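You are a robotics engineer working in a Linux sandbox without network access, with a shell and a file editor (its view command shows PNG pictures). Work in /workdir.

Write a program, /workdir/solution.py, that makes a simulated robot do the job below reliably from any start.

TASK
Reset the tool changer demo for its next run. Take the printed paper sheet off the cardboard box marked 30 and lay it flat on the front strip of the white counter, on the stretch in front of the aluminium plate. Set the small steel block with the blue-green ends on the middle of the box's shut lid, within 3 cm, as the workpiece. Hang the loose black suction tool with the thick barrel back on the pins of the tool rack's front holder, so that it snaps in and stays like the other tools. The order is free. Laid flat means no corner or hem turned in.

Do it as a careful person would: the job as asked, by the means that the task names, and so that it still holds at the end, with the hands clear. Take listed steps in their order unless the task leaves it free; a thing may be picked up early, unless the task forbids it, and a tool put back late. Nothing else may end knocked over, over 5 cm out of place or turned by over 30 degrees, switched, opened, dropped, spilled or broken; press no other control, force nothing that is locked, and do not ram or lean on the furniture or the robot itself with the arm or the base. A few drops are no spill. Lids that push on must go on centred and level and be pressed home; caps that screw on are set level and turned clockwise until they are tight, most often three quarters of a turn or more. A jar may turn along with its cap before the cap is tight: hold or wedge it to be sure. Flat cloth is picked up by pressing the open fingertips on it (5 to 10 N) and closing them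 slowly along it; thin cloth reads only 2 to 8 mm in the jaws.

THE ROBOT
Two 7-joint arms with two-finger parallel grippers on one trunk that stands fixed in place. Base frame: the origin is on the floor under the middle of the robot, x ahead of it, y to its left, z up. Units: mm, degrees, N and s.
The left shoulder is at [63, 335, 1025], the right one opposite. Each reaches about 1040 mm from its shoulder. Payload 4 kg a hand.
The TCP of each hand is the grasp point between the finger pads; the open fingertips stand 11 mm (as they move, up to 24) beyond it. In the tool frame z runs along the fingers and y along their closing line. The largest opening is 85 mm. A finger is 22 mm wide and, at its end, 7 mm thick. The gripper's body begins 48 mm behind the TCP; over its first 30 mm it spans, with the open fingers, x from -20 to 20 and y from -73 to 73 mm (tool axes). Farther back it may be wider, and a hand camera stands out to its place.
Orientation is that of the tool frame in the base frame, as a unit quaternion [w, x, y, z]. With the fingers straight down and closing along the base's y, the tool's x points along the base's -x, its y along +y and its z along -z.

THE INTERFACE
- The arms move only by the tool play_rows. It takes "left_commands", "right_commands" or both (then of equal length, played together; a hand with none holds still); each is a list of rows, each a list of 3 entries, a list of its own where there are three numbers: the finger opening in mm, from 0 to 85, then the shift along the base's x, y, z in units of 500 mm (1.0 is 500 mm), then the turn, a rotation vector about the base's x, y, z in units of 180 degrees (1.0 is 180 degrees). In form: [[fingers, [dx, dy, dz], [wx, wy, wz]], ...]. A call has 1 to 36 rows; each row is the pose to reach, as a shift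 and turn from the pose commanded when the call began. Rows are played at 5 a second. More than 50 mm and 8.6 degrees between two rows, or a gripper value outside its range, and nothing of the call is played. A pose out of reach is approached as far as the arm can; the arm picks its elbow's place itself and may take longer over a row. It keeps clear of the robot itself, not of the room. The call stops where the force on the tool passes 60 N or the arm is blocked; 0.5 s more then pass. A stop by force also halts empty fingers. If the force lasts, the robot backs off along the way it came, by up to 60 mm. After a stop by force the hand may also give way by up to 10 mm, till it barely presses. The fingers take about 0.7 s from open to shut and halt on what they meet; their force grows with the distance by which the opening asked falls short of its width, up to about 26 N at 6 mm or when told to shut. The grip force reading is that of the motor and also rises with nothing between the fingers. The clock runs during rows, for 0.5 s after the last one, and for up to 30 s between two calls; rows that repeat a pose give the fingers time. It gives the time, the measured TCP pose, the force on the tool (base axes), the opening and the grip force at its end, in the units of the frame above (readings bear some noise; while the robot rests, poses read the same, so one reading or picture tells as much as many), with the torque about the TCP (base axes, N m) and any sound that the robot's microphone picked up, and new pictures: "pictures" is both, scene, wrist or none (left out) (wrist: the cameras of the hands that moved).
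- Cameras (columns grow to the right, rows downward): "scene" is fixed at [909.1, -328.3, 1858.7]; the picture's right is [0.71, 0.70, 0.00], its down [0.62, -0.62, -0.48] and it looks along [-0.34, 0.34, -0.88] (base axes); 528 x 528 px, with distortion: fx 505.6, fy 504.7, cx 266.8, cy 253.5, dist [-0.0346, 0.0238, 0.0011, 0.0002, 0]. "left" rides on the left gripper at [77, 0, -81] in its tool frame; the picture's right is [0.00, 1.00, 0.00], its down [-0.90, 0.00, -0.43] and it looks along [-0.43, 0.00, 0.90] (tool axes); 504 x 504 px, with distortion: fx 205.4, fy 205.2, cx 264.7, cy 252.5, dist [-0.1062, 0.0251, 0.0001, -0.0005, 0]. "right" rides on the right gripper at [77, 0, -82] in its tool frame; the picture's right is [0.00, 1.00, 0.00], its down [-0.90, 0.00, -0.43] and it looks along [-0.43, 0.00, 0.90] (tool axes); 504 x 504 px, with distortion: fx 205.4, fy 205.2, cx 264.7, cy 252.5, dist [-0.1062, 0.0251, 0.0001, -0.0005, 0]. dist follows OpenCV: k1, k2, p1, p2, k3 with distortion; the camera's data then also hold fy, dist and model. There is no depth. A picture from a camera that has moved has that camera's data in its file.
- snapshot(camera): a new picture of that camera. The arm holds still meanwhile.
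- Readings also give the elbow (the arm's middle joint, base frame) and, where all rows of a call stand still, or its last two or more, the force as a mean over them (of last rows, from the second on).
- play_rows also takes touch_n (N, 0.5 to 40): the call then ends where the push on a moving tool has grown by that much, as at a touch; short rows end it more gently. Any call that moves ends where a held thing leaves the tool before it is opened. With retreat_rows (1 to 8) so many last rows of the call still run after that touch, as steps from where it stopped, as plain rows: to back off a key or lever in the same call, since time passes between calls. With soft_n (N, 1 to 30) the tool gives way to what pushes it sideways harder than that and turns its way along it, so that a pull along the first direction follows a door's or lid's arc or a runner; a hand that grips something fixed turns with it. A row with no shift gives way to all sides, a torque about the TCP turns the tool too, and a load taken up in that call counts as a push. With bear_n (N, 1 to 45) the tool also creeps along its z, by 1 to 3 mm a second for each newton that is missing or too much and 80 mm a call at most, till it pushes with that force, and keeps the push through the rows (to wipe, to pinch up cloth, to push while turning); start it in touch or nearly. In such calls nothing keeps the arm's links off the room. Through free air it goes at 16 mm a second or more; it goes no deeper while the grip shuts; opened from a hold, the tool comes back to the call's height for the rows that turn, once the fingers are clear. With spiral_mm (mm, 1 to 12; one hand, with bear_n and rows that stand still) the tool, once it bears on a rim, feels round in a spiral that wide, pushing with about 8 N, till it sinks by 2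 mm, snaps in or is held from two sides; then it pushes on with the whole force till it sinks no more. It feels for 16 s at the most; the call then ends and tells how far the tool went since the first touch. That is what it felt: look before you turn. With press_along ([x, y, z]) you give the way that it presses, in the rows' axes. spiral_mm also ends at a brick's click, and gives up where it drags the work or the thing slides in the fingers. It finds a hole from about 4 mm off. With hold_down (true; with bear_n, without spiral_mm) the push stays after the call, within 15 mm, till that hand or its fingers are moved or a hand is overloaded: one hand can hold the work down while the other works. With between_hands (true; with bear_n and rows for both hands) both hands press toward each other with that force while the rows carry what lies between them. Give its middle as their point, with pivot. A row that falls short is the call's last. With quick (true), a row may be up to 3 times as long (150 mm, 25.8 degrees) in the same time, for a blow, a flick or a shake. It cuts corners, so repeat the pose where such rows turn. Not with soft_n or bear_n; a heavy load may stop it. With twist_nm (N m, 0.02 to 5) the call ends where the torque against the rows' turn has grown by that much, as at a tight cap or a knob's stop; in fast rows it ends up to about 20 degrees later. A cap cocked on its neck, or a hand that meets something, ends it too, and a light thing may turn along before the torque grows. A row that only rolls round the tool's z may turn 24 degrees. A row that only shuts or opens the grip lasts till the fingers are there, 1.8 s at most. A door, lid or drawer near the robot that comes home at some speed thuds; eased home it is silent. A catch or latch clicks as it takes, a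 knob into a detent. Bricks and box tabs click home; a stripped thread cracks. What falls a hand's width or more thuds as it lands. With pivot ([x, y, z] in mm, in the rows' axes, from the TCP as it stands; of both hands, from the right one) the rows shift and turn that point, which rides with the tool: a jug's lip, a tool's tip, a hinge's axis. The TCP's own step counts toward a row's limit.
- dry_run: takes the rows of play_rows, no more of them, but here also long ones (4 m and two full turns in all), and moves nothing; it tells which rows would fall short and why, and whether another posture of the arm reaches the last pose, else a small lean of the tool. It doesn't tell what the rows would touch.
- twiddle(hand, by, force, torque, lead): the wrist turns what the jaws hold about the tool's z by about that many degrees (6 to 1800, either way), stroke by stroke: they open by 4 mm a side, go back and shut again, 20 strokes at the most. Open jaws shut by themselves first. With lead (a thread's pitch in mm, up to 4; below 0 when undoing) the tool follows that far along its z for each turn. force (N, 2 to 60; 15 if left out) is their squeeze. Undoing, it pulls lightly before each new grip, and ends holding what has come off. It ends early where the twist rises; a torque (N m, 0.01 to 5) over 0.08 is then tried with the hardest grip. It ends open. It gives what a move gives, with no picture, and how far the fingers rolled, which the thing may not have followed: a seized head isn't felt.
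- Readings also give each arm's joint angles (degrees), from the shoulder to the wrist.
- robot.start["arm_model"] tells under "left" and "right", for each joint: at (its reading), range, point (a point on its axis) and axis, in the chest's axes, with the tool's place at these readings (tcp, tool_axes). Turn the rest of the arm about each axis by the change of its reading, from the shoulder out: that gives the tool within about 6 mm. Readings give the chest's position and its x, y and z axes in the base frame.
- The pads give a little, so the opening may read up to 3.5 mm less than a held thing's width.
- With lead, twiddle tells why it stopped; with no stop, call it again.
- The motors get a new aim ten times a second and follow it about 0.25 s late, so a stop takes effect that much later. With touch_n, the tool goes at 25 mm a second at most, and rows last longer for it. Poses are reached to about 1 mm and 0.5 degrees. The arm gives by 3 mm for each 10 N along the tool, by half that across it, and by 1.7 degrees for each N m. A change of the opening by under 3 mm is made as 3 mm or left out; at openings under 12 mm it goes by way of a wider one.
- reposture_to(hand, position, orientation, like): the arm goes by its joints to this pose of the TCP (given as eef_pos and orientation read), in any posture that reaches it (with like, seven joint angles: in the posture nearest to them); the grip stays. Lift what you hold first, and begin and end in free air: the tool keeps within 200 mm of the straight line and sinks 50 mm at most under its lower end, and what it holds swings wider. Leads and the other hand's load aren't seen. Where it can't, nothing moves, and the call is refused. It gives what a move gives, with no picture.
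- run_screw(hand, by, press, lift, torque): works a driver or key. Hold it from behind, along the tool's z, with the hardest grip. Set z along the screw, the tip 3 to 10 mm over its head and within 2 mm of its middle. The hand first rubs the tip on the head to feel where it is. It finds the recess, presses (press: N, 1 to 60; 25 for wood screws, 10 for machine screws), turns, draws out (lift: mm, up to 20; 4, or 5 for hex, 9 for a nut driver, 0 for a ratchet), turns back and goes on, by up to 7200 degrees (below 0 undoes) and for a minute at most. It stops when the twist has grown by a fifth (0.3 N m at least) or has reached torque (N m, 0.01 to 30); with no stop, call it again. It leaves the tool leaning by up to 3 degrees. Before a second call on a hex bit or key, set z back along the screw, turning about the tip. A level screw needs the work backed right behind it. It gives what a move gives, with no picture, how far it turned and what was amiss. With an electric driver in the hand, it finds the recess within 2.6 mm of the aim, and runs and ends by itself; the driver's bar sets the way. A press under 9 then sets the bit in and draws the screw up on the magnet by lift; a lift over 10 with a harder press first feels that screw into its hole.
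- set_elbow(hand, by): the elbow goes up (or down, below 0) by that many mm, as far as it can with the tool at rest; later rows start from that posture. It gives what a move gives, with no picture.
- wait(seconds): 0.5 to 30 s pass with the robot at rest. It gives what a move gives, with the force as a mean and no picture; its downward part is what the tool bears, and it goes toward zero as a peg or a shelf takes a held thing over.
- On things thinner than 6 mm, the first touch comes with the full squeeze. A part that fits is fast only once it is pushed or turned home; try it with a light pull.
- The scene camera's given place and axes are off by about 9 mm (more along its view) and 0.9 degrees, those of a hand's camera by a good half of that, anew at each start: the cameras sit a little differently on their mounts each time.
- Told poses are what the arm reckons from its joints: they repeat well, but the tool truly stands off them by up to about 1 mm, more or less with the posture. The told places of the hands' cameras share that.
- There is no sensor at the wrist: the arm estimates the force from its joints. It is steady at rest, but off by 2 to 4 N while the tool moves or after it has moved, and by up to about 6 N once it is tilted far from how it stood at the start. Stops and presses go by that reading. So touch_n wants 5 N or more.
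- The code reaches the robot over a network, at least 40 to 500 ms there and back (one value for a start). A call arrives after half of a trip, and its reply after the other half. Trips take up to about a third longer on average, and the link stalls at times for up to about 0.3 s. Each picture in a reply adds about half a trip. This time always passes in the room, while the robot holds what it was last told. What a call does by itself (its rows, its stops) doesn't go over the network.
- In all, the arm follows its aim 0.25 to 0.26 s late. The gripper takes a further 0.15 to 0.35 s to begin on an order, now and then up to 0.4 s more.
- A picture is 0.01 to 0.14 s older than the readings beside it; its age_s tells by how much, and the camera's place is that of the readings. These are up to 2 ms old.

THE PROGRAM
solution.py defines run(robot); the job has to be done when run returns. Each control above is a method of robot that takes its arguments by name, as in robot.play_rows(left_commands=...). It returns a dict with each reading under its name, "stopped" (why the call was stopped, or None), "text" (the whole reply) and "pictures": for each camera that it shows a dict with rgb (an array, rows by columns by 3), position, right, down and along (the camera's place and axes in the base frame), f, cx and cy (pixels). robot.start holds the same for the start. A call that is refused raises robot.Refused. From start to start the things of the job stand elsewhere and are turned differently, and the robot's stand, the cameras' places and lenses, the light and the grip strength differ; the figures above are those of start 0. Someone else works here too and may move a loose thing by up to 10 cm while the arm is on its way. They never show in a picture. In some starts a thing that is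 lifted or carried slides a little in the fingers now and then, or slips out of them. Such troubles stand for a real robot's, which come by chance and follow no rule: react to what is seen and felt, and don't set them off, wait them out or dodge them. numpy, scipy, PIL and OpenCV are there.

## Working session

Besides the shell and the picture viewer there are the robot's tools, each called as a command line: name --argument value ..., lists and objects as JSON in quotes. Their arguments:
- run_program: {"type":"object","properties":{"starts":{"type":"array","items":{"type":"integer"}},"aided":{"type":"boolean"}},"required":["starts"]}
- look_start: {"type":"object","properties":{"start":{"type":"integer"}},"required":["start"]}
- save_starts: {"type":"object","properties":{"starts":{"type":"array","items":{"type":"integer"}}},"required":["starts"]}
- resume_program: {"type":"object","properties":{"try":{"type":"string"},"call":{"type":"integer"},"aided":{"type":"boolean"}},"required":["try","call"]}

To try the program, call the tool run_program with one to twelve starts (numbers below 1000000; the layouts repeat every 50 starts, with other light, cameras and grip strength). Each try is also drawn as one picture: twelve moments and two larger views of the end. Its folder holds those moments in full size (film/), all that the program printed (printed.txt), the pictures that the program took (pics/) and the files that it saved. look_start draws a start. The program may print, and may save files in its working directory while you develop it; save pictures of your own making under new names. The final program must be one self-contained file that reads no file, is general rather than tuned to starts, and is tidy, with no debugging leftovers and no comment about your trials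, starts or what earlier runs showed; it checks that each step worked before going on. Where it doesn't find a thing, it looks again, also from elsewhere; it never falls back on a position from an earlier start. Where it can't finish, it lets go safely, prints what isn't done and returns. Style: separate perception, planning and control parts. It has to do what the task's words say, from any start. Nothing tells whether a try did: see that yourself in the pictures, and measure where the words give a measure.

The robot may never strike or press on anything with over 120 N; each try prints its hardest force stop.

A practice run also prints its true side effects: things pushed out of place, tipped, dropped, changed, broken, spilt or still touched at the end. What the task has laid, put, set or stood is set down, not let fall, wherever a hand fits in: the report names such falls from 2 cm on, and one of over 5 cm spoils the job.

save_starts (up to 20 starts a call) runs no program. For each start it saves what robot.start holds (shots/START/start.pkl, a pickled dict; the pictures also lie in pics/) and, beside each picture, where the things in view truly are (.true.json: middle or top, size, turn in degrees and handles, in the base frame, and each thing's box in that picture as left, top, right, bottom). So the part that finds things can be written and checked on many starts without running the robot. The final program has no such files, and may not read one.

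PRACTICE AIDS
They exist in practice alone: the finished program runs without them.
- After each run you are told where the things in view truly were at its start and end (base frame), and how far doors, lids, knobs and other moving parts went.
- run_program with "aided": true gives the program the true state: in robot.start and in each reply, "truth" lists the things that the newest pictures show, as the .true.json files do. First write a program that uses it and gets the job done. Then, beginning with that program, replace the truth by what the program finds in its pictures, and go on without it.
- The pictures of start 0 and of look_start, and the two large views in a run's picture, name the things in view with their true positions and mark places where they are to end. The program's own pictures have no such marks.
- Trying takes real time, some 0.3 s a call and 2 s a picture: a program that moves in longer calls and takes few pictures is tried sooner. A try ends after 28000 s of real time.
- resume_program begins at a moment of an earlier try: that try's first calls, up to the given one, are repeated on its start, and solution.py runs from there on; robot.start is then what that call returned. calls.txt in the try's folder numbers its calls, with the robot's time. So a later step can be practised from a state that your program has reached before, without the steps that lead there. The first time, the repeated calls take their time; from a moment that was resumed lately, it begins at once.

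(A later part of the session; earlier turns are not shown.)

View /workdir/pics/m0.png

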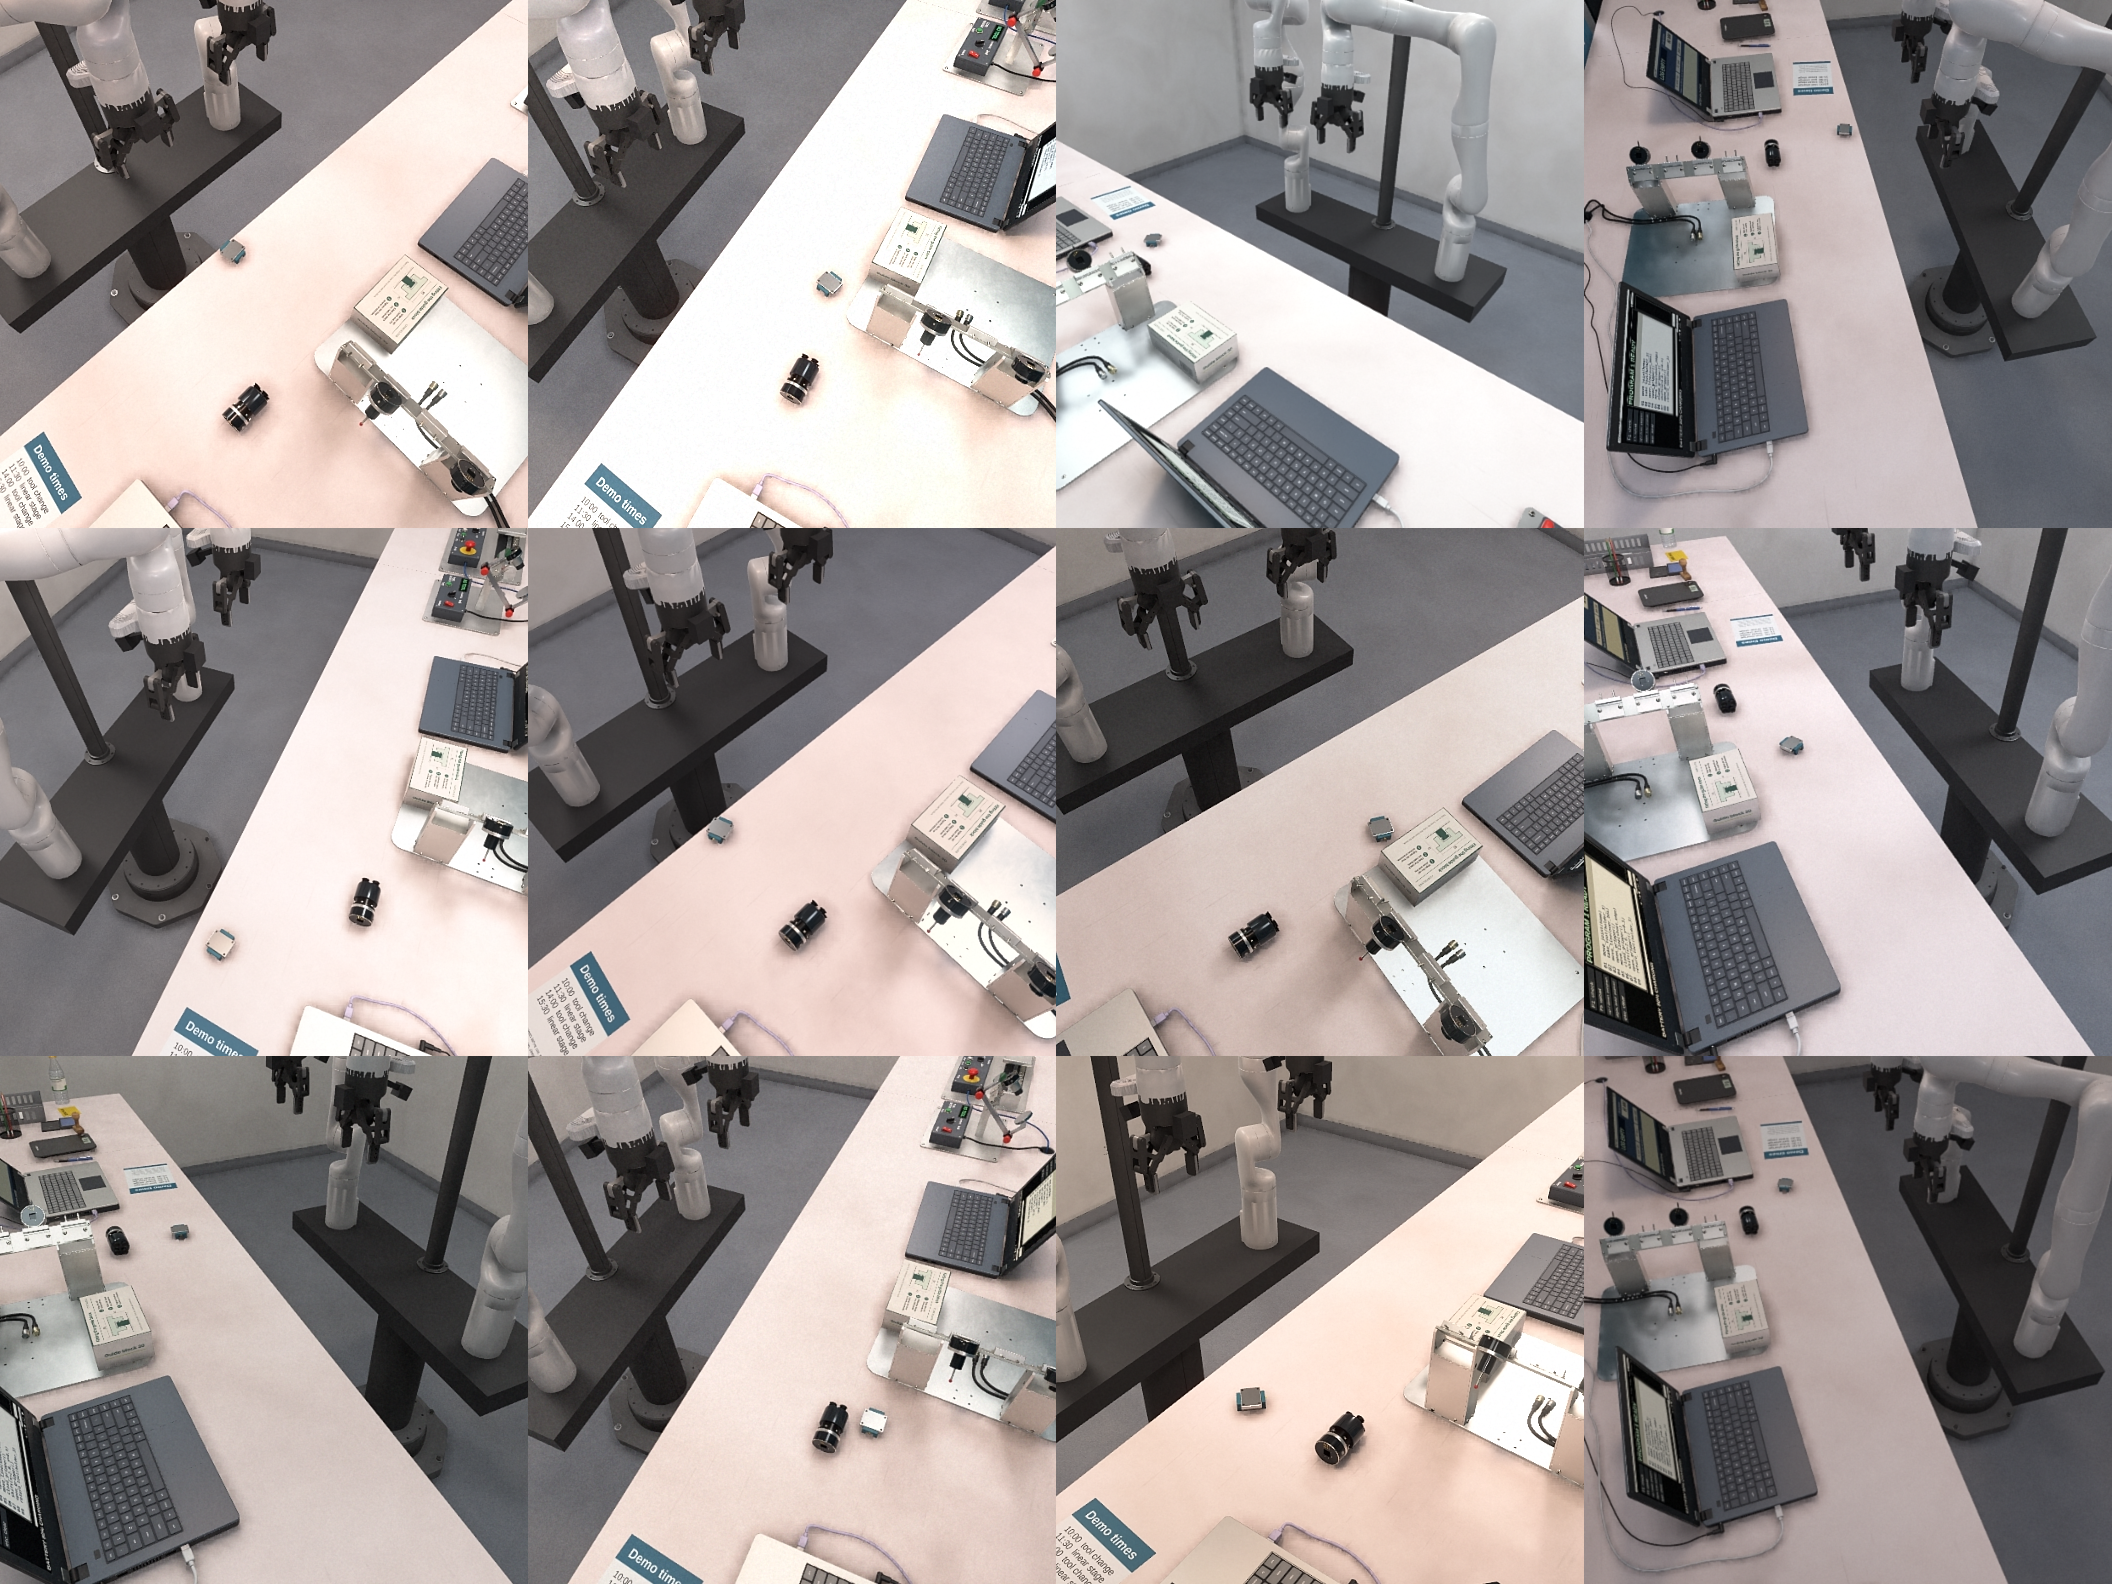

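```bash
cd /workdir; grep -B6 -A3 'suction' all.txt | cut -c1-260; python3 -c "
import json,pickle
for s in range(50):
    T={}
    for c in ['scene','left','right']:
        for t in json.load(open(f'shots/{s}/pics/000_{c}.true.json'))['things']: T[t['name']]=t
    d=pickle.load(open(f'shots/{s}/start.pkl','rb'))
    h=T['front tool holder']; b=T['small sample block']; bx=T['box top']; st=T['counter front strip']; p=T['printed paper sheet']
    print(s,'hold',h['centre'],h['yaw'],'box',bx['top'],bx['yaw'],'strip',st['top'][:2],'pap',p['centre'][:2],'blk',b['centre'],b['yaw'],b['tilt'], d['left_eef_pos'],d['right_eef_pos'])
" | sed 's/\.0//g'
```

```text
37 [-0.2, 0.1, 1025.0] [ 791.7  894.7 1584.5] [-0.2969 -0.7151 -0.6328]
     printed paper sheet {'centre': [745.0, 45.0, 918.0], 'corners': [[799.0, -37.0, 918.0], [798.0, 128.0, 919.0], [691.0, 128.0, 918.0], [692.0, -37.0, 920.0]], 'top_z': 920.0}
     counter front strip {'top': [505.0, 70.0, 850.0], 'size': [1120.0, 250.0], 'yaw': -90.0}
     small sample block {'centre': [450.0, -438.0, 859.0], 'size': [50.0, 47.0, 19.0], 'yaw': 96.0, 'tilt': 0, 'foot_top_z': [850.0, 869.0]}
     box top {'top': [746.0, 45.0, 918.0], 'size': [168.0, 111.0], 'yaw': -90.0}
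     front tool holder {'centre': [773.0, -140.0, 1028.0], 'size': [14.0, 51.0, 57.0], 'yaw': 87.0, 'tilt': 45, 'foot_top_z': [1003.0, 1052.0]}
     suction tool {'centre': [670.0, -316.0, 874.0], 'size': [85.0, 48.0, 48.0], 'yaw': -90.0, 'tilt': 1, 'foot_top_z': [849.0, 899.0]}
38 [-0.1, -0.0, 1024.7] [1159.3 -125.1 1875.8] [-0.5178  0.2042 -0.8308]
     printed paper sheet {'centre': [845.0, 145.0, 918.0], 'corners': [[899.0, 63.0, 918.0], [898.0, 228.0, 919.0], [791.0, 227.0, 918.0], [792.0, 63.0, 920.0]], 'top_z': 920.0}
     counter front strip {'top': [605.0, 170.0, 850.0], 'size': [1120.0, 250.0], 'yaw': -90.0}
0 hold [823, -40, 1028] 87 box [796, 145, 918] -90 strip [555, 170] pap [795, 145] blk [452, 1, 859] -173 0 [333.1, 175.5, 1197.2] [366.5, -84.4, 1197]
1 hold [823, -40, 1028] 87 box [796, 145, 918] -90 strip [555, 170] pap [795, 145] blk [675, 3, 859] 76 0 [328.9, 183.3, 1197.3] [358.3, -115.1, 1196.7]
2 hold [873, -90, 1028] 87 box [846, 95, 918] -90 strip [605, 120] pap [845, 95] blk [659, -365, 859] -138 0 [364.7, 93.5, 1196.6] [343.7, -153.2, 1196.7]
3 hold [823, -90, 1028] 87 box [796, 95, 918] -90 strip [555, 120] pap [795, 95] blk [471, -351, 859] -14 0 [352.6, 129.7, 1197.4] [337.7, -165.8, 1196.8]
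4 hold [873, -40, 1028] 87 box [846, 145, 918] -90 strip [605, 170] pap [845, 145] blk [534, -396, 859] 79 0 [335.3, 170.4, 1196.9] [357.2, -115.8, 1197.6]
5 hold [823, -40, 1028] 87 box [796, 145, 918] -90 strip [555, 170] pap [795, 145] blk [454, -190, 859] -71 0 [334.3, 172.5, 1197.2] [360.3, -107.9, 1196.9]
6 hold [873, -90, 1028] 87 box [846, 95, 918] -90 strip [605, 120] pap [845, 95] blk [731, 70, 859] -22 0 [344.8, 150.4, 1197.3] [352, -134.7, 1219.8]
7 hold [773, -90, 1028] 87 box [746, 95, 918] -90 strip [505, 120] pap [745, 95] blk [562, -26, 859] 125 0 [342.1, 157, 1197.1] [332.3, -176.3, 1197.3]
8 hold [873, -90, 1028] 87 box [846, 95, 918] -90 strip [605, 120] pap [845, 95] blk [602, -275, 859] 81 0 [345.1, 149.3, 1197.1] [337.2, -167.2, 1197.2]
9 hold [823, -90, 1028] 87 box [796, 95, 918] -90 strip [555, 120] pap [795, 95] blk [790, -220, 859] -90 0 [358.8, 113, 1197.6] [338.3, -163.2, 1196.9]
10 hold [823, -90, 1028] 87 box [796, 95, 918] -90 strip [555, 120] pap [795, 95] blk [534, -272, 859] 43 0 [339.8, 161.2, 1197.2] [321.8, -193.9, 1197]
11 hold [823, -40, 1028] 87 box [796, 145, 918] -90 strip [555, 170] pap [795, 145] blk [582, -369, 859] -113 0 [345.3, 148, 1197.3] [348.9, -142.5, 1197.4]
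12 hold [823, -40, 1028] 87 box [796, 145, 918] -90 strip [555, 170] pap [795, 145] blk [442, -285, 859] -167 0 [350.9, 136.8, 1221.8] [344.6, -150.6, 1237]
13 hold [823, -140, 1028] 87 box [796, 45, 918] -90 strip [555, 70] pap [795, 45] blk [628, -254, 859] -161 0 [349.8, 138.3, 1196.4] [343.6, -154.7, 1196.4]
14 hold [773, -90, 1028] 87 box [746, 95, 918] -90 strip [505, 120] pap [745, 95] blk [624, 41, 859] 168 0 [326, 187.6, 1197] [350.4, -136.4, 1219.5]
15 hold [823, -140, 1028] 87 box [796, 45, 918] -90 strip [555, 70] pap [795, 45] blk [458, -175, 859] -103 0 [347.8, 143.4, 1197.1] [329.3, -182.1, 1197.3]
16 hold [773, -40, 1028] 87 box [746, 145, 918] -90 strip [505, 170] pap [745, 145] blk [521, -83, 859] -62 0 [338.8, 165, 1197.6] [361.2, -105.5, 1197.1]
17 hold [773, -140, 1028] 87 box [746, 45, 918] -90 strip [505, 70] pap [745, 45] blk [494, -65, 859] -79 0 [362.8, 100.6, 1197.1] [340.4, -159.5, 1197.1]
18 hold [823, -90, 1028] 87 box [796, 95, 918] -90 strip [555, 120] pap [795, 95] blk [648, -290, 859] 3 0 [343.3, 154, 1197.1] [323.3, -192.4, 1196.4]
19 hold [823, -90, 1028] 87 box [796, 95, 918] -90 strip [555, 120] pap [795, 95] blk [566, -65, 859] 53 0 [356.5, 120.5, 1197] [335.8, -171, 1197]
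20 hold [873, -40, 1028] 87 box [846, 145, 918] -90 strip [605, 170] pap [845, 145] blk [630, 131, 859] 153 0 [330.7, 179.4, 1197.2] [363, -97.7, 1197.3]
21 hold [823, -90, 1028] 87 box [796, 95, 918] -90 strip [555, 120] pap [795, 95] blk [688, -385, 859] 137 0 [348.9, 141.7, 1196.8] [325.2, -188.7, 1237.1]
22 hold [773, -140, 1028] 87 box [746, 45, 918] -90 strip [505, 70] pap [745, 45] blk [577, -200, 859] 152 0 [367.7, 80.9, 1196.6] [344.6, -150, 1196.8]
23 hold [823, -90, 1028] 87 box [796, 95, 918] -90 strip [555, 120] pap [795, 95] blk [561, -309, 859] -91 0 [361.2, 106.7, 1196.9] [349.6, -138.2, 1197.1]
24 hold [873, -90, 1028] 87 box [846, 95, 918] -90 strip [605, 120] pap [845, 95] blk [598, -361, 859] 117 0 [356.4, 120.6, 1197] [334.8, -171.4, 1226.4]
25 hold [823, -40, 1028] 87 box [796, 145, 918] -90 strip [555, 170] pap [795, 145] blk [466, -147, 859] -115 0 [351, 134.7, 1197] [359.5, -111.6, 1196.6]
26 hold [873, -90, 1028] 87 box [846, 95, 918] -90 strip [605, 120] pap [845, 95] blk [599, -274, 859] 73 0 [343.6, 152.7, 1196.9] [324.7, -190.4, 1197.1]
27 hold [773, -140, 1028] 87 box [746, 45, 918] -90 strip [505, 70] pap [745, 45] blk [532, 106, 859] 179 0 [341.2, 158.1, 1238.5] [343.8, -152.8, 1197.2]
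28 hold [823, -40, 1028] 87 box [796, 145, 918] -90 strip [555, 170] pap [795, 145] blk [632, 173, 859] 98 0 [336.1, 168.4, 1196.7] [361.9, -101.9, 1197.1]
29 hold [773, -90, 1028] 87 box [746, 95, 918] -90 strip [505, 120] pap [745, 95] blk [561, -99, 859] -178 0 [353.5, 130.3, 1225.5] [337.6, -166.3, 1237.1]
30 hold [873, -40, 1028] 87 box [846, 145, 918] -90 strip [605, 170] pap [845, 145] blk [592, 69, 859] -135 0 [332.6, 175.4, 1197] [350.6, -136, 1197]
31 hold [873, -90, 1028] 87 box [846, 95, 918] -90 strip [605, 120] pap [845, 95] blk [641, -419, 859] -151 0 [348.4, 142.3, 1196.9] [336.1, -169.5, 1196.8]
32 hold [873, -140, 1028] 87 box [846, 45, 918] -90 strip [605, 70] pap [845, 45] blk [539, -222, 859] 102 0 [364.6, 92.7, 1197.4] [341, -158.3, 1197.8]
33 hold [873, -40, 1028] 87 box [846, 145, 918] -90 strip [605, 170] pap [845, 145] blk [638, -223, 859] -69 0 [351.6, 133.6, 1197] [353.4, -128.7, 1228.2]
34 hold [873, -90, 1028] 87 box [846, 95, 918] -90 strip [605, 120] pap [845, 95] blk [739, -393, 859] 119 0 [343.2, 154.5, 1196.8] [324.3, -190.1, 1197.3]
35 hold [773, -90, 1028] 87 box [746, 95, 918] -90 strip [505, 120] pap [745, 95] blk [518, -168, 859] 161 0 [360.7, 107, 1196.9] [332.6, -175.7, 1196.8]
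36 hold [823, -90, 1028] 87 box [796, 95, 918] -90 strip [555, 120] pap [795, 95] blk [615, -299, 859] 179 0 [343.1, 154.9, 1197.2] [324.7, -189.3, 1196.3]
37 hold [773, -140, 1028] 87 box [746, 45, 918] -90 strip [505, 70] pap [745, 45] blk [450, -438, 859] 96 0 [363.5, 96.4, 1196.5] [366.7, -277.8, 1197.1]
38 hold [873, -40, 1028] 87 box [846, 145, 918] -90 strip [605, 170] pap [845, 145] blk [575, -146, 859] -64 0 [349.3, 139.3, 1196.6] [351.3, -134.6, 1225.8]
39 hold [773, -90, 1028] 87 box [746, 95, 918] -90 strip [505, 120] pap [745, 95] blk [591, -382, 859] 8 0 [362.5, 100.6, 1197.5] [322.5, -193.6, 1197]
40 hold [823, -140, 1028] 87 box [796, 45, 918] -90 strip [555, 70] pap [795, 45] blk [561, -458, 859] 18 0 [367.4, 81.8, 1197.1] [323.6, -192.1, 1197.2]
41 hold [823, -40, 1028] 87 box [796, 145, 918] -90 strip [555, 170] pap [795, 145] blk [619, -226, 859] -164 0 [331.4, 178.1, 1197.1] [359.8, -111.4, 1196.9]
42 hold [873, -90, 1028] 87 box [846, 95, 918] -90 strip [605, 120] pap [845, 95] blk [636, 49, 859] -135 0 [350.6, 134.7, 1196.8] [356.1, -121.3, 1197.1]
43 hold [773, -90, 1028] 87 box [746, 95, 918] -90 strip [505, 120] pap [745, 95] blk [403, -180, 859] -52 0 [358, 116.1, 1197.3] [339.2, -161.7, 1197.4]
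44 hold [823, -140, 1028] 87 box [796, 45, 918] -90 strip [555, 70] pap [795, 45] blk [481, -440, 859] -59 0 [354.5, 126.6, 1197.3] [333.3, -173.1, 1196.8]
45 hold [823, -90, 1028] 87 box [796, 95, 918] -90 strip [555, 120] pap [795, 95] blk [544, -386, 859] -153 0 [360.1, 109.2, 1197.5] [333.8, -172.9, 1197.3]
46 hold [823, -140, 1028] 87 box [796, 45, 918] -90 strip [555, 70] pap [795, 45] blk [479, -415, 859] -56 0 [370, 68.7, 1197.1] [372.5, -269.5, 1197.2]
47 hold [823, -90, 1028] 87 box [796, 95, 918] -90 strip [555, 120] pap [795, 95] blk [570, -299, 859] 175 0 [343.5, 153.7, 1197.1] [349.9, -137.3, 1197.1]
48 hold [823, -40, 1028] 87 box [796, 145, 918] -90 strip [555, 170] pap [795, 145] blk [682, -127, 859] 144 0 [340.5, 159.3, 1197] [355.1, -123.8, 1197.3]
49 hold [823, -90, 1028] 87 box [796, 95, 918] -90 strip [555, 120] pap [795, 95] blk [619, -309, 859] 160 0 [351.8, 133.2, 1197] [331.8, -177.8, 1196.8]
```

View /workdir/pics/m12.png

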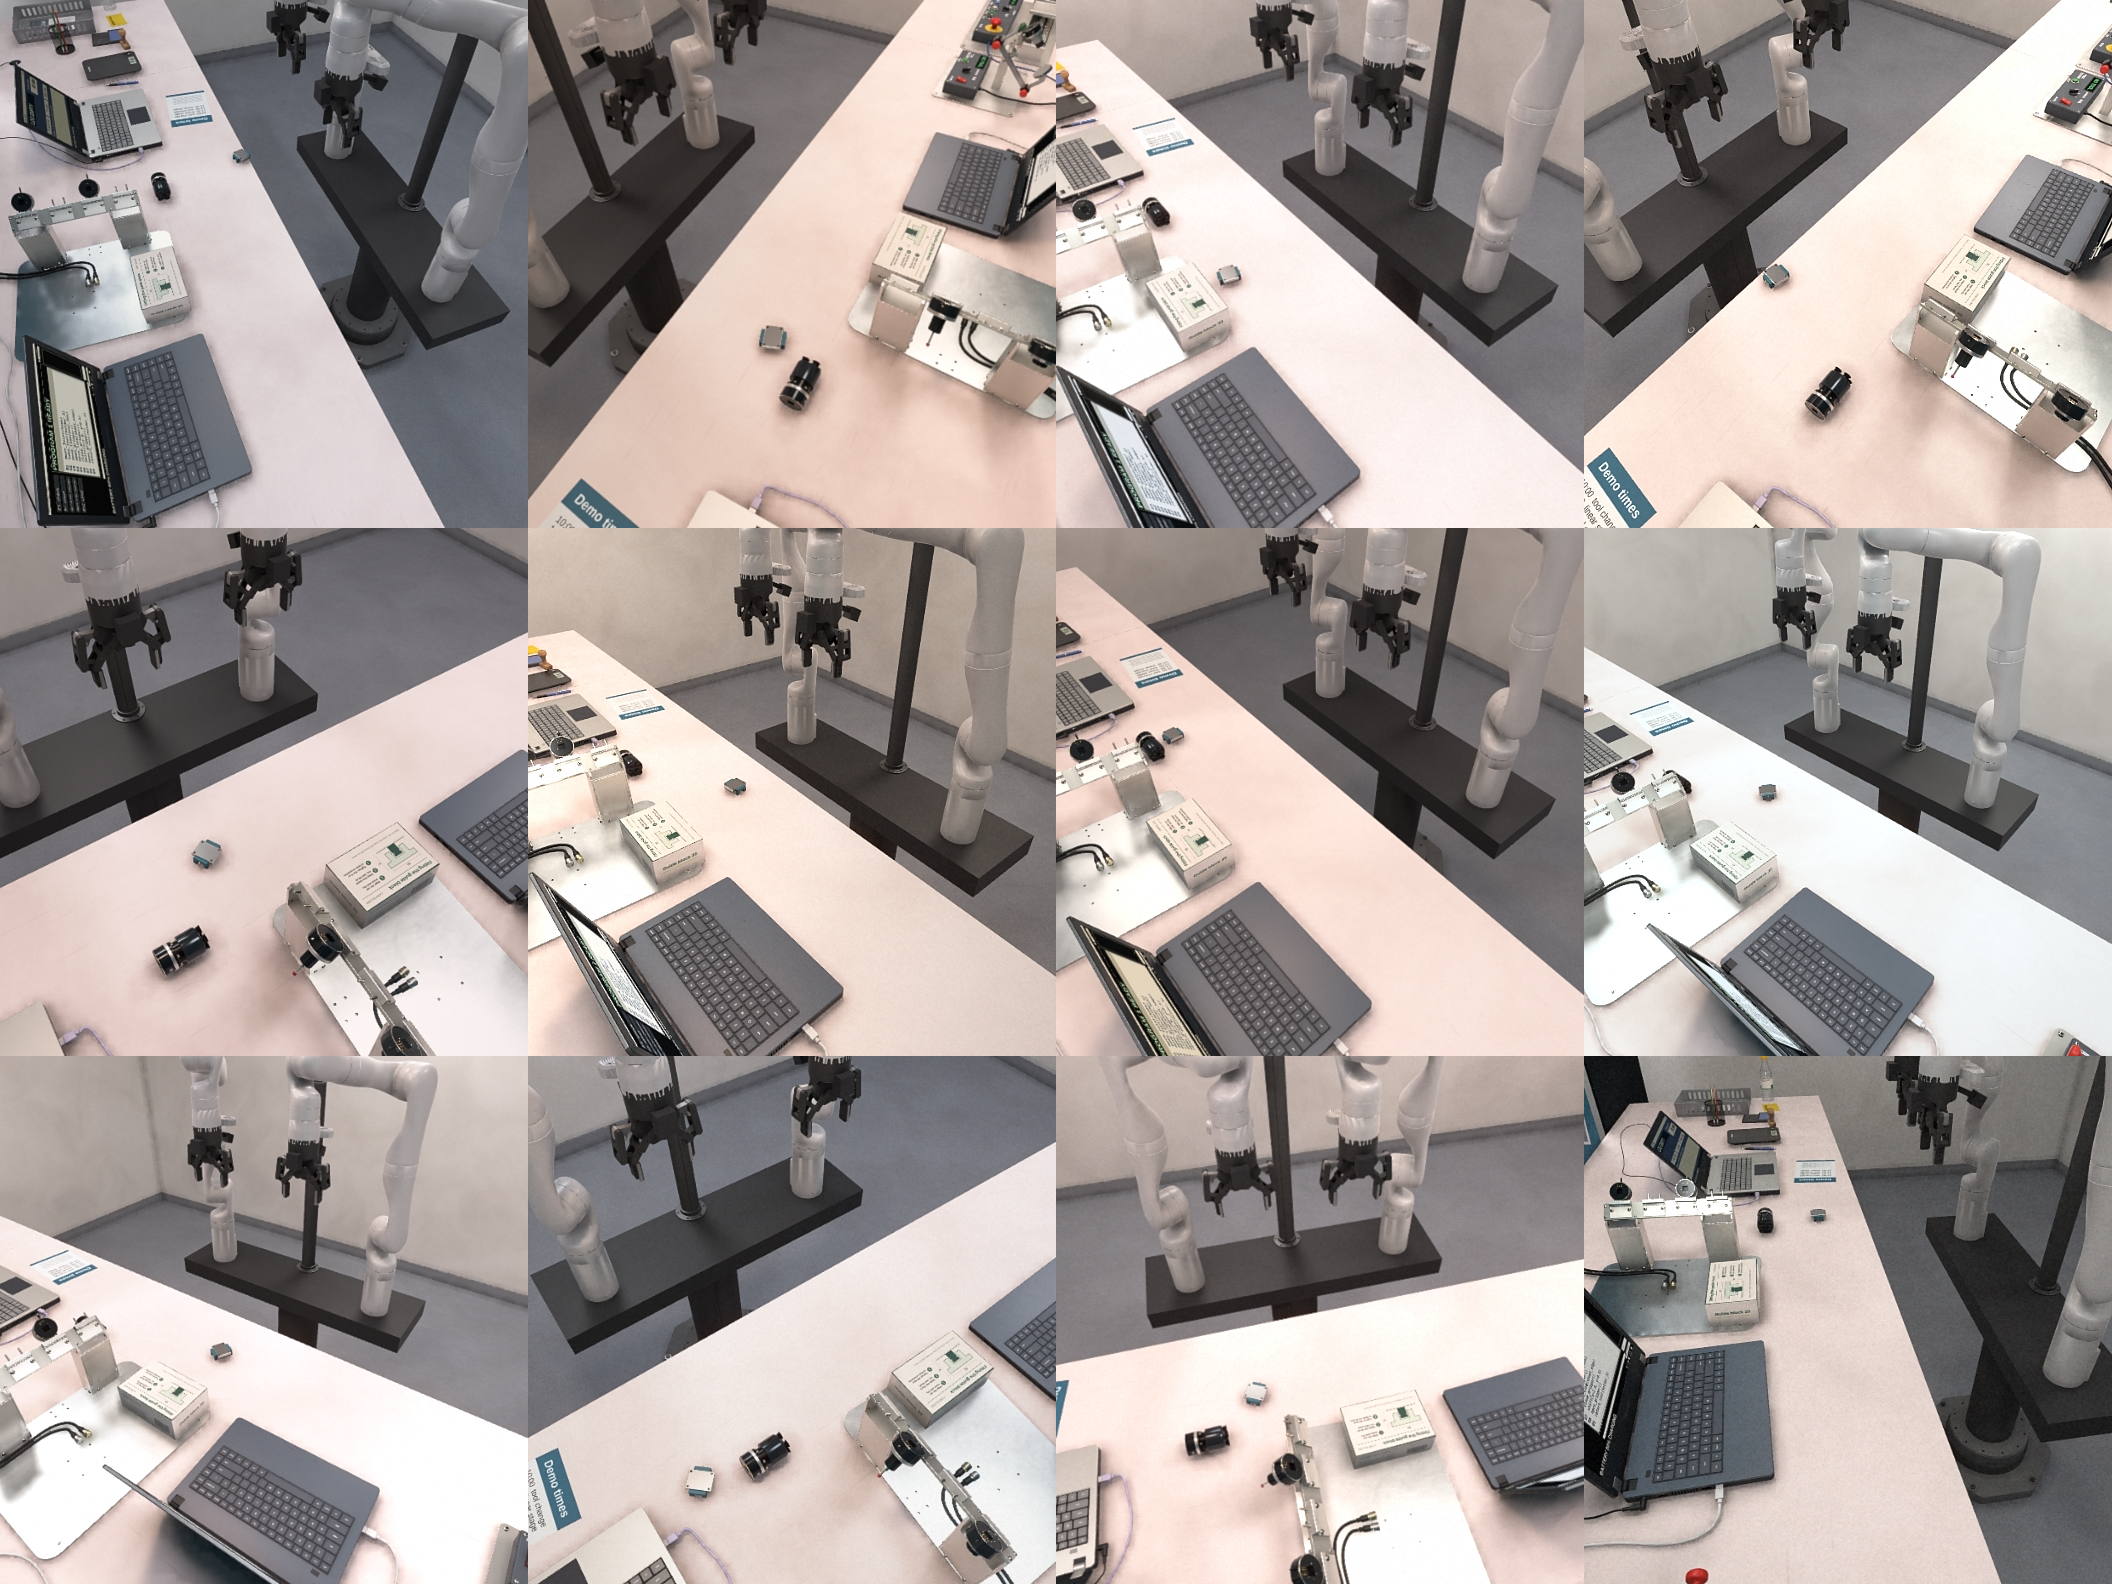

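```bash
mkdir -p /workdir/dev; cd /workdir/dev; cat > base.py <<'EOF'
import numpy as np, cv2, pickle
from scipy.spatial.transform import Rotation as Rot
np.set_printoptions(precision=2, suppress=True, linewidth=160)
def unit(v):
    v=np.asarray(v,float); return v/np.linalg.norm(v)
def frame(z, x):
    z=unit(z); x=np.asarray(x,float); x=unit(x-z*(x@z)); return np.column_stack([x,np.cross(z,x),z])
def q2m(q): return Rot.from_quat([q[1],q[2],q[3],q[0]]).as_matrix()
def m2q(R):
    q=Rot.from_matrix(R).as_quat(); return [q[3],q[0],q[1],q[2]]
def rot(axis,deg): return Rot.from_rotvec(unit(axis)*np.radians(deg)).as_matrix()
DOWN=frame([0,0,-1],[-1,0,0])
CAMP=np.array([77,0,-81.5]); CAMR=np.column_stack([[0,1,0],unit([-.902,0,-.431]),unit([-.431,0,.902])])
class Arm:
    def __init__(s,robot,side):
        s.r=robot; s.side=side; s.take(robot.start); s.sync(); s.grip=85. if s.width>80 else (0. if s.last[side+'_finger_force']>5 else s.width)
    def take(s,o):
        s.last=o; k=s.side
        s.p=np.array(o[k+'_eef_pos'],float); s.R=q2m(o[k+'_orientation']); s.width=o[k+'_grip_width']; s.force=np.array(o[k+'_contact_force']); s.torque=np.array(o[k+'_torque']); s.j=np.array(o[k+'_joint angles'])
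    def sync(s): s.cp=s.p.copy(); s.cR=s.R.copy()
    def rows(s,poses):
        return [[float(g),((p-s.cp)/500).tolist(),(Rot.from_matrix(R@s.cR.T).as_rotvec()/np.pi).tolist()] for p,R,g in poses]
    def play(s,poses,**kw):
        for i in range(0,len(poses),36):
            ch=poses[i:i+36]
            o=s.r.play_rows(**{s.side+'_commands':s.rows(ch)},**kw); s.take(o); s.grip=ch[-1][2]
            if o['stopped'] or 'bear_n' in kw or 'soft_n' in kw:
                s.sync()
                if o['stopped']: print('STOP',o['stopped']); break
            else: s.cp,s.cR=ch[-1][0].copy(),ch[-1][1].copy()
        return o
    def path(s,p,R,g,step,turn,p0=None,R0=None):
        p0=s.cp if p0 is None else p0; R0=s.cR if R0 is None else R0
        w=Rot.from_matrix(R@R0.T).as_rotvec()
        n=int(max(1,np.ceil(np.linalg.norm(p-p0)/step),np.ceil(np.degrees(np.linalg.norm(w))/turn)))
        return [(p0+(p-p0)*t,Rot.from_rotvec(w*t).as_matrix()@R0,g) for t in np.arange(1,n+1)/n]
    def go(s,p=None,R=None,g=None,step=35,turn=7,hold=1,**kw):
        p=s.cp if p is None else np.array(p,float); R=s.cR if R is None else R; g=s.grip if g is None else g
        ps=s.path(p,R,g,step,turn); ps+= [ps[-1]]*hold
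        o=s.play(ps,**kw)
        e=np.linalg.norm(s.p-p); a=np.degrees(Rot.from_matrix(R@s.R.T).magnitude())
        if (e>4 or a>2): print('  off',s.side,round(e,1),round(a,1),s.j, extra(o))
        return o
    def show(s,t=''):
        print(t,s.side,'p',s.p,'w',s.width,'gf',s.last[s.side+'_finger_force'],'F',s.force,'T',s.torque,'j',s.j,extra(s.last))
    def snap(s,name=None,cam=None):
        cam=cam or s.side
        o=s.r.snapshot(camera=cam); pic=o['pictures'][cam]
        if name:
            pickle.dump(dict(pic,tcp=s.p,R=s.R,truth=o.get('truth'),width=s.width),open(name+'.pkl','wb')); cv2.imwrite(name+'.png',pic['rgb'][...,::-1])
        s.truth={t['name']:t for t in o.get('truth') or []}
        return pic
def extra(o):
    return ' | '.join(l for l in o['text'].split('\n') if not l.startswith(('left_','right_','chest','truth')))
def campose(c,t,down):
    z=unit(np.array(t,float)-c); d=np.asarray(down,float); d=unit(d-z*(d@z)); Rc=np.column_stack([np.cross(d,z),d,z])
    R=Rc@CAMR.T; return np.array(c,float)-R@CAMP,R
EOF
cat > e1.py <<'EOF'
def run(robot):
    print([m for m in dir(robot) if not m.startswith('_')])
    L=Arm(robot,'left'); R=Arm(robot,'right')
    H=np.array([823,-40,1028.]); T=np.array([720,-216,874.])
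    L.go([600,300,1200]); 
    L.go([760,150,1080]); L.snap('pap1'); L.show()
    L.go([795,145,970]); L.snap('pap2'); L.show()
    L.go(*campose([620,150,1000],[795,150,900],[1,0,1])); L.snap('pap3'); L.show()
    L.go([450,300,1200],DOWN)
    R.go([700,-216,1100]); R.snap('tool1'); R.show(); print(R.truth)
    R.go([735,-216,935]); R.snap('tool2'); R.show(); print(R.truth)
    R.go([720,-216,935],rot([0,0,1],90)@DOWN); R.snap('tool3'); R.show()
    R.go([720,-216,1100])
    R.go([823,-100,1110]); R.snap('hold1'); R.show()
    R.go([823,-40,1110]); R.snap('hold2'); R.show()
    R.go([700,-150,1150],DOWN)
    R.go(*campose([660,-70,1060],[823,-70,1000],[0,0,1])); R.snap('hold3'); R.show()
    R.snap('scene1','scene')
EOF
cat base.py e1.py > ../solution.py
```

```text
(no output)
```

run_program --starts '[0]' --aided true

```text
start 0: the program ran to its end; ended at 31 s after 23 calls; force stops 0; side effects: none; picture: runs/005_start0/film.png
truly, at the start (base frame, mm): printed paper sheet middle [795.0, 145.0, 918.0], its own corners [[741.0, 228.0, 918.0], [742.0, 63.0, 920.0], [849.0, 63.0, 918.0], [848.0, 228.0, 919.0]], 100% lying open; counter front strip top [555.0, 170.0, 850.0], turned -90.0 degrees; small sample block middle [452.0, 1.0, 859.0], turned -173.0 degrees; box top top [796.0, 145.0, 918.0], turned -90.0 degrees; front tool holder middle [823.0, -40.0, 1028.0], turned 87.0 degrees
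truly, at the end (base frame, mm): printed paper sheet middle [795.0, 145.0, 918.0], its own corners [[741.0, 228.0, 918.0], [742.0, 63.0, 920.0], [849.0, 63.0, 918.0], [848.0, 228.0, 919.0]], 100% lying open; counter front strip top [555.0, 170.0, 850.0], turned -90.0 degrees; small sample block middle [452.0, 1.0, 859.0], turned -173.0 degrees; box top top [796.0, 145.0, 918.0], turned -90.0 degrees; front tool holder middle [823.0, -40.0, 1028.0], turned 87.0 degrees; suction tool middle [720.0, -216.0, 874.0], turned -90.0 degrees; grey laptop network plug middle [745.0, -427.0, 862.0], turned 1.0 degrees; touch probe tool middle [895.0, -98.0, 1032.0], turned 87.0 degrees; grey laptop ctrl key middle [772.0, -462.0, 873.0], slid to -0.0 (shut 0.0, open 2.0); grey laptop caps key middle [808.0, -466.0, 873.0], slid to -0.0 (shut 0.0, open 2.0); grey laptop charger plug middle [888.0, -430.0, 862.0], turned 1.0 degrees; white cardboard box lid middle [791.0, 145.0, 916.0], turned to -0.0 degrees (shut 0.0, open 165.0); white cardboard box middle [796.0, 145.0, 886.0], turned -90.0 degrees; brass round connector middle [949.0, 55.0, 863.0], turned 1.0 degrees; silver round connector middle [968.0, 54.0, 863.0], turned -5.0 degrees; short adapter tool middle [1052.0, -90.0, 1049.0], turned 87.0 degrees
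truly, parts that move: white cardboard box lid turns from 0 (shut) to 165 (open) degrees: -0 at the start, -0 to -0 on the way, -0 at the end; dark laptop right key slides from 0 (shut) to 2 (open) mm: -0 at the start, -0 to -0 on the way, -0 at the end; dark laptop down key slides from 0 (shut) to 2 (open) mm: -0 at the start, -0 to -0 on the way, -0 at the end; dark laptop up key slides from 0 (shut) to 2 (open) mm: -0 at the start, -0 to -0 on the way, -0 at the end; dark laptop left key slides from 0 (shut) to 2 (open) mm: -0 at the start, -0 to -0 on the way, -0 at the end; dark laptop end key slides from 0 (shut) to 2 (open) mm: -0 at the start, -0 to -0 on the way, -0 at the end; dark laptop ctrl key slides from 0 (shut) to 2 (open) mm: -0 at the start, -0 to -0 on the way, -0 at the end; dark laptop shift key slides from 0 (shut) to 2 (open) mm: -0 at the start, -0 to -0 on the way, -0 at the end
 [0.0, 2.0]}}
  off right 25.4 58.0 [  -5.5   75.8 -105.2   40.8   91.8  110.2  175.1] clock: 21.1 | right hand out of reach, approached as far as the arm can: row 6 (row 6: joint 7 at its end (1 is at the shoulder); short by 1.0 mm and 9.0 degrees) | right joints allow a turn about the tool's z of: [350.0, 0.0]
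 right p [ 698.2 -204.6  941.5] w 85.2 gf 0.0 F [1.2 1.8 0.8] T [-0.11  0.05 -0.04] j [  -5.5   75.8 -105.2   40.8   91.8  110.2  175.1] clock: 21.1 | right hand out of reach, approached as far as the arm can: row 6 (row 6: joint 7 at its end (1 is at the shoulder); short by 1.0 mm and 9.0 degrees) | right joints allow a turn about the tool's z of: [350.0, 0.0]
  off right 154.9 58.1 [  -5.4   75.2 -105.    40.3   91.5  110.4  175.3] clock: 22.2 | right hand out of reach, approached as far as the arm can: row 1 (row 1: joint 7 at its end (1 is at the shoulder); short by 28.0 mm and 0.0 degrees) | right joints allow a turn about the tool's z of: [350.0, 0.0]
  off right 229.9 58.1 [  -5.    75.1 -104.8   39.6   91.6  110.4  175.6] clock: 23.1 | right hand out of reach, approached as far as the arm can: row 1 (row 1: joint 7 at its end (1 is at the shoulder); short by 29.0 mm and 0.0 degrees) | right joints allow a turn about the tool's z of: [350.0, 0.0]
 right p [ 699.1 -204.3  946.8] w 85.2 gf 0.0 F [0.8 2.  0.7] T [-0.22 -0.06 -0.01] j [  -5.    75.1 -104.8   39.6   91.6  110.4  175.6] clock: 23.1 | right hand out of reach, approached as far as the arm can: row 1 (row 1: joint 7 at its end (1 is at the shoulder); short by 29.0 mm and 0.0 degrees) | right joints allow a turn about the tool's z of: [350.0, 0.0]
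  off right 229.3 58.0 [  2.7  73.6 -99.1  32.9  88.4 108.2 174.8] clock: 24.7 | right joints allow a turn about the tool's z of: [350.0, 0.0]
 right p [ 699.3 -143.4  947. ] w 85.2 gf 0.0 F [0.9 1.4 0.2] T [-0.07  0.06 -0.09] j [  2.7  73.6 -99.1  32.9  88.4 108.2 174.8] clock: 24.7 | right joints allow a turn about the tool's z of: [350.0, 0.0]
  off right 229.8 58.2 [-25.1  58.9 -89.3  73.2  60.3  98.2  71.7] clock: 28.4 | right joints allow a turn about the tool's z of: [280.0, -110.0]
  off right 230.1 58.0 [-18.9  59.8 -72.6 112.1 114.8  68.   18. ] clock: 30.7 | right joints allow a turn about the tool's z of: [220.0, -170.0]
 right p [ 647.8 -174.3  892.2] w 85.2 gf 0.0 F [-0.5  0.9  0.6] T [-0.07 -0.04 -0.02] j [-18.9  59.8 -72.6 112.1 114.8  68.   18. ] clock: 30.7 | right joints allow a turn about the tool's z of: [220.0, -170.0]
```

```bash
cd /workdir/runs/005_start0; ls . *; head -c 5000 printed.txt; cat > /workdir/dev/mont.py <<'EOF'
import sys,cv2,numpy as np
out=sys.argv[1]; cols=int(sys.argv[2]); sc=float(sys.argv[3]); fs=sys.argv[4:]
ims=[]
for f in fs:
    crop=None
    if ':' in f: f,c=f.split(':'); crop=[int(x) for x in c.split(',')]
    im=cv2.imread(f)
    if crop: im=im[crop[1]:crop[1]+crop[2],crop[0]:crop[0]+crop[2]]
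    n=int(504*sc); im=cv2.resize(im,(n,n),interpolation=cv2.INTER_CUBIC)
    cv2.putText(im,'/'.join(f.split('/')[-3:])[-34:],(3,14),0,.45,(0,0,255),1); ims.append(im)
while len(ims)%cols: ims.append(np.zeros_like(ims[0]))
cv2.imwrite(out,np.vstack([np.hstack(ims[i:i+cols]) for i in range(0,len(ims),cols)]))
EOF
```

```text
calls.txt
film.png
hold1.pkl
hold1.png
hold2.pkl
hold2.png
hold3.pkl
hold3.png
pap1.pkl
pap1.png
pap2.pkl
pap2.png
pap3.pkl
pap3.png
printed.txt
scene1.pkl
scene1.png
solution.py
tool1.pkl
tool1.png
tool2.pkl
tool2.png
tool3.pkl
tool3.png

.:
calls.txt
film
film.png
hold1.pkl
hold1.png
hold2.pkl
hold2.png
hold3.pkl
hold3.png
pap1.pkl
pap1.png
pap2.pkl
pap2.png
pap3.pkl
pap3.png
pics
printed.txt
scene1.pkl
scene1.png
solution.py
tool1.pkl
tool1.png
tool2.pkl
tool2.png
tool3.pkl
tool3.png

film:
00_0s.png
01_6s.png
02_6s.png
03_13s.png
04_18s.png
05_18s.png
06_23s.png
07_23s.png
08_28s.png
09_31s.png
10_31s.png
11_31s.png

pics:
000_left.json
000_left.png
000_right.json
000_right.png
000_scene.json
000_scene.png
003_left.json
003_left.png
006_left.json
006_left.png
008_left.json
008_left.png
012_right.json
012_right.png
015_right.json
015_right.png
017_right.json
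017_right.png
021_right.json
021_right.png
023_right.json
023_right.png
027_right.json
027_right.png
028_scene.json
028_scene.png
['Refused', 'start']
  off left 10.1 0.5 [  2.2  36.8  -5.2  25.8   3.6 117.2 175.3] clock: 2.6 | left hand out of reach, approached as far as the arm can: row 9 (row 9: joint 6, 7 at its end (1 is at the shoulder); short by 10.0 mm and 0.0 degrees) | left joints allow a turn about the tool's z of: [0.0, -350.0]
  off left 190.8 0.8 [  7.2  43.8   0.1  18.2   0.3 117.3 172.9] clock: 3.9 | left hand out of reach, approached as far as the arm can: row 3 (row 3: joint 6 at its end (1 is at the shoulder); short by 32.0 mm and 0.0 degrees) | left joints allow a turn about the tool's z of: [0.0, -350.0]
 left p [ 628.8  258.5 1166.2] w 85.2 gf 0.1 F [ 1.   0.3 -0.2] T [-0.17  0.07 -0.12] j [  7.2  43.8   0.1  18.2   0.3 117.3 172.9] clock: 3.9 | left hand out of reach, approached as far as the arm can: row 3 (row 3: joint 6 at its end (1 is at the shoulder); short by 32.0 mm and 0.0 degrees) | left joints allow a turn about the tool's z of: [0.0, -350.0]
  off left 190.9 0.7 [  6.9  44.2  -1.2  38.6   1.1  96.5 172.4] clock: 5.8 | left joints allow a turn about the tool's z of: [0.0, -360.0]
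 left p [ 663.9  253.3 1056.7] w 85.2 gf 0.1 F [ 0.9 -1.2  0.7] T [ 0.01  0.01 -0.04] j [  6.9  44.2  -1.2  38.6   1.1  96.5 172.4] clock: 5.8 | left joints allow a turn about the tool's z of: [0.0, -360.0]
  off left 191.6 0.8 [ -5.9  11.6 -20.5 102.   21.1  33.8 153.1] clock: 8.2 | left joints allow a turn about the tool's z of: [60.0, -360.0]
 left p [ 597.7  258.1 1064.1] w 85.2 gf 0.1 F [ 1.1 -1.2  1.3] T [ 0.11  0.15 -0.1 ] j [ -5.9  11.6 -20.5 102.   21.1  33.8 153.1] clock: 8.2 | left joints allow a turn about the tool's z of: [60.0, -360.0]
  off left 180.3 2.3 [ -92.2   15.2 -105.    63.5   17.1  117.2  175.3] clock: 12.6 | left hand out of reach, approached as far as the arm can: row 12 (row 12: joint 6, 7 at its end (1 is at the shoulder); short by 12.0 mm and 1.0 degrees) | left joints allow a turn about the tool's z of: [0.0, -360.0]
  off right 32.4 0.4 [ 11.5  55.2   0.4   5.8  -0.4 118.5 168.6] clock: 15.7 | right hand out of reach, approached as far as the arm can: row 11 (row 11: joint 6 at its end (1 is at the shoulder); short by 33.0 mm and 0.0 degrees) | right joints allow a turn about the tool's z of: [340.0, 0.0]
 right p [ 670.5 -204.7 1107.2] w 85.2 gf 0.0 F [ 0.4  1.8 -0.8] T [-0.13 -0.17  0.15] j [ 11.5  55.2   0.4   5.8  -0.4 118.5 168.6] clock: 15.7 | right hand out of reach, approached as far as the arm can: row 11 (row 11: joint 6 at its end (1 is at the shoulder); short by 33.0 mm and 0.0 degrees) | right joints allow a turn about the tool's z of: [340.0, 0.0]
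{'printed paper sheet': {'name': 'printed paper sheet', 'centre': [795.0, 145.0, 918.0], 'corners': [[849.0, 63.0, 918.0], [848.0, 228.0, 919.0], [741.0, 228.0, 918.0], [742.0, 63.0, 920.0]], 'top_z': 920.0, 'own_corners': [[741.0, 228.0, 918.0], [742.0, 63.0, 920.0], [849.0, 63.0, 918.0], [848.0, 228.0, 919.0]], 'lies_open': 1.0}, 'counter front strip': {'name': 'counter front strip', 'top': [555.0, 170.0, 850.0], 'size': [1120.0, 250.0], 'yaw': -90.0}, 'small sample block': {'name': 'small sample block', 'centre': [452.0, 1.0, 859.0], 'size': [50.0, 47.0, 19.0], 'yaw': -173.0, 'tilt': 0, 'foot_top_z': [850.0, 869.0]}, 'box top': {'name': 'box top', 'top': [796.0, 145.0, 918.0], 'size': [168.0, 111.0], 'yaw': -90.0}, 'front tool holder': {'name': 'front tool holder', 'centre': [823.0, -40.0, 1028.0], 'size': [14.0, 51.0, 57.0], 'yaw': 87.0, 'tilt': 45, 'foot_top_z': [1003.0, 1052.0]}, 'suction tool': {'name': 'suction tool', 'centre': [720.0, -216.0, 874.0], 'size': [85.0, 48.0, 48.0], 'yaw': -90.0, 'tilt': 1, 'foot_top_z': [849.0, 899.0]}, 'touch probe tool': {'name': 'touch probe tool', 'centre': [895.0, -98.0, 1032.0], 'size': [79.0, 47.0, 60.0], 'yaw': 87.0, 'tilt': 45, 'foot_top_z': [983.0, 1082.0]}, 'grey laptop network plug': {'name': 'grey laptop network plug', 'centre': [745.0, -427.0, 862.0], 'size': [13.0, 10.0, 40.0], 'yaw': 1.0, 'tilt': 90, 'foot_top_z': [857.0, 867.0]}, 'grey laptop ctrl key': {'name': 'grey laptop ctrl key', 'centre': [772.0, -462.0, 873.0], 'handles': [[772.0, -462.0, 874.0]], 'moves': 'slides', 'axis': [0.0, 0.0, -1.0], 'now': -0.0, 'shut_open': [0.0, 2.0]}, 'grey laptop shift key': {'name': 'grey laptop shift key', 'centre': [790.0, -471.0, 873.0], 'handles': [[790.0, -471.0, 874.0]], 'moves': 'slides', 'axis': [0.0, 0.0, -1.0], 'now':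 -0.0, 'shut_open': [0.0, 2.0]}, 'grey laptop caps key': {'name': 'grey laptop caps key', 'centre': [808.0, -466.0, 873.0], 'handles': [[808.0, -466.0, 874.0]], 'moves': 'slides', 'axis': [0.0, 0.0, -1.0], 'now': -0.0, 'shut_open': [0.0, 2.0]}, 'grey laptop fn key': {'name': 'grey laptop fn key', 'centre': [772.0, -482.0, 873.0], 'handles': [[772.0, -482.0, 874.0]], 'moves': 'slides', 'axis': [0.0, 0.0, -1.0], 'now': -0.0, 'shut_open': [0.0, 2.0]}, 'grey laptop tab key': {'name': 'grey laptop tab key', 'centre': [826.0, -464.0, 873.0], 'handles': [[826.0, -464.0, 874.0]],
```

```bash
cd /workdir/runs/005_start0; python3 /workdir/dev/mont.py /workdir/pics/a.png 3 1.2 pap2.png pap3.png tool1.png tool2.png tool3.png hold3.png
```

```text
(no output)
```

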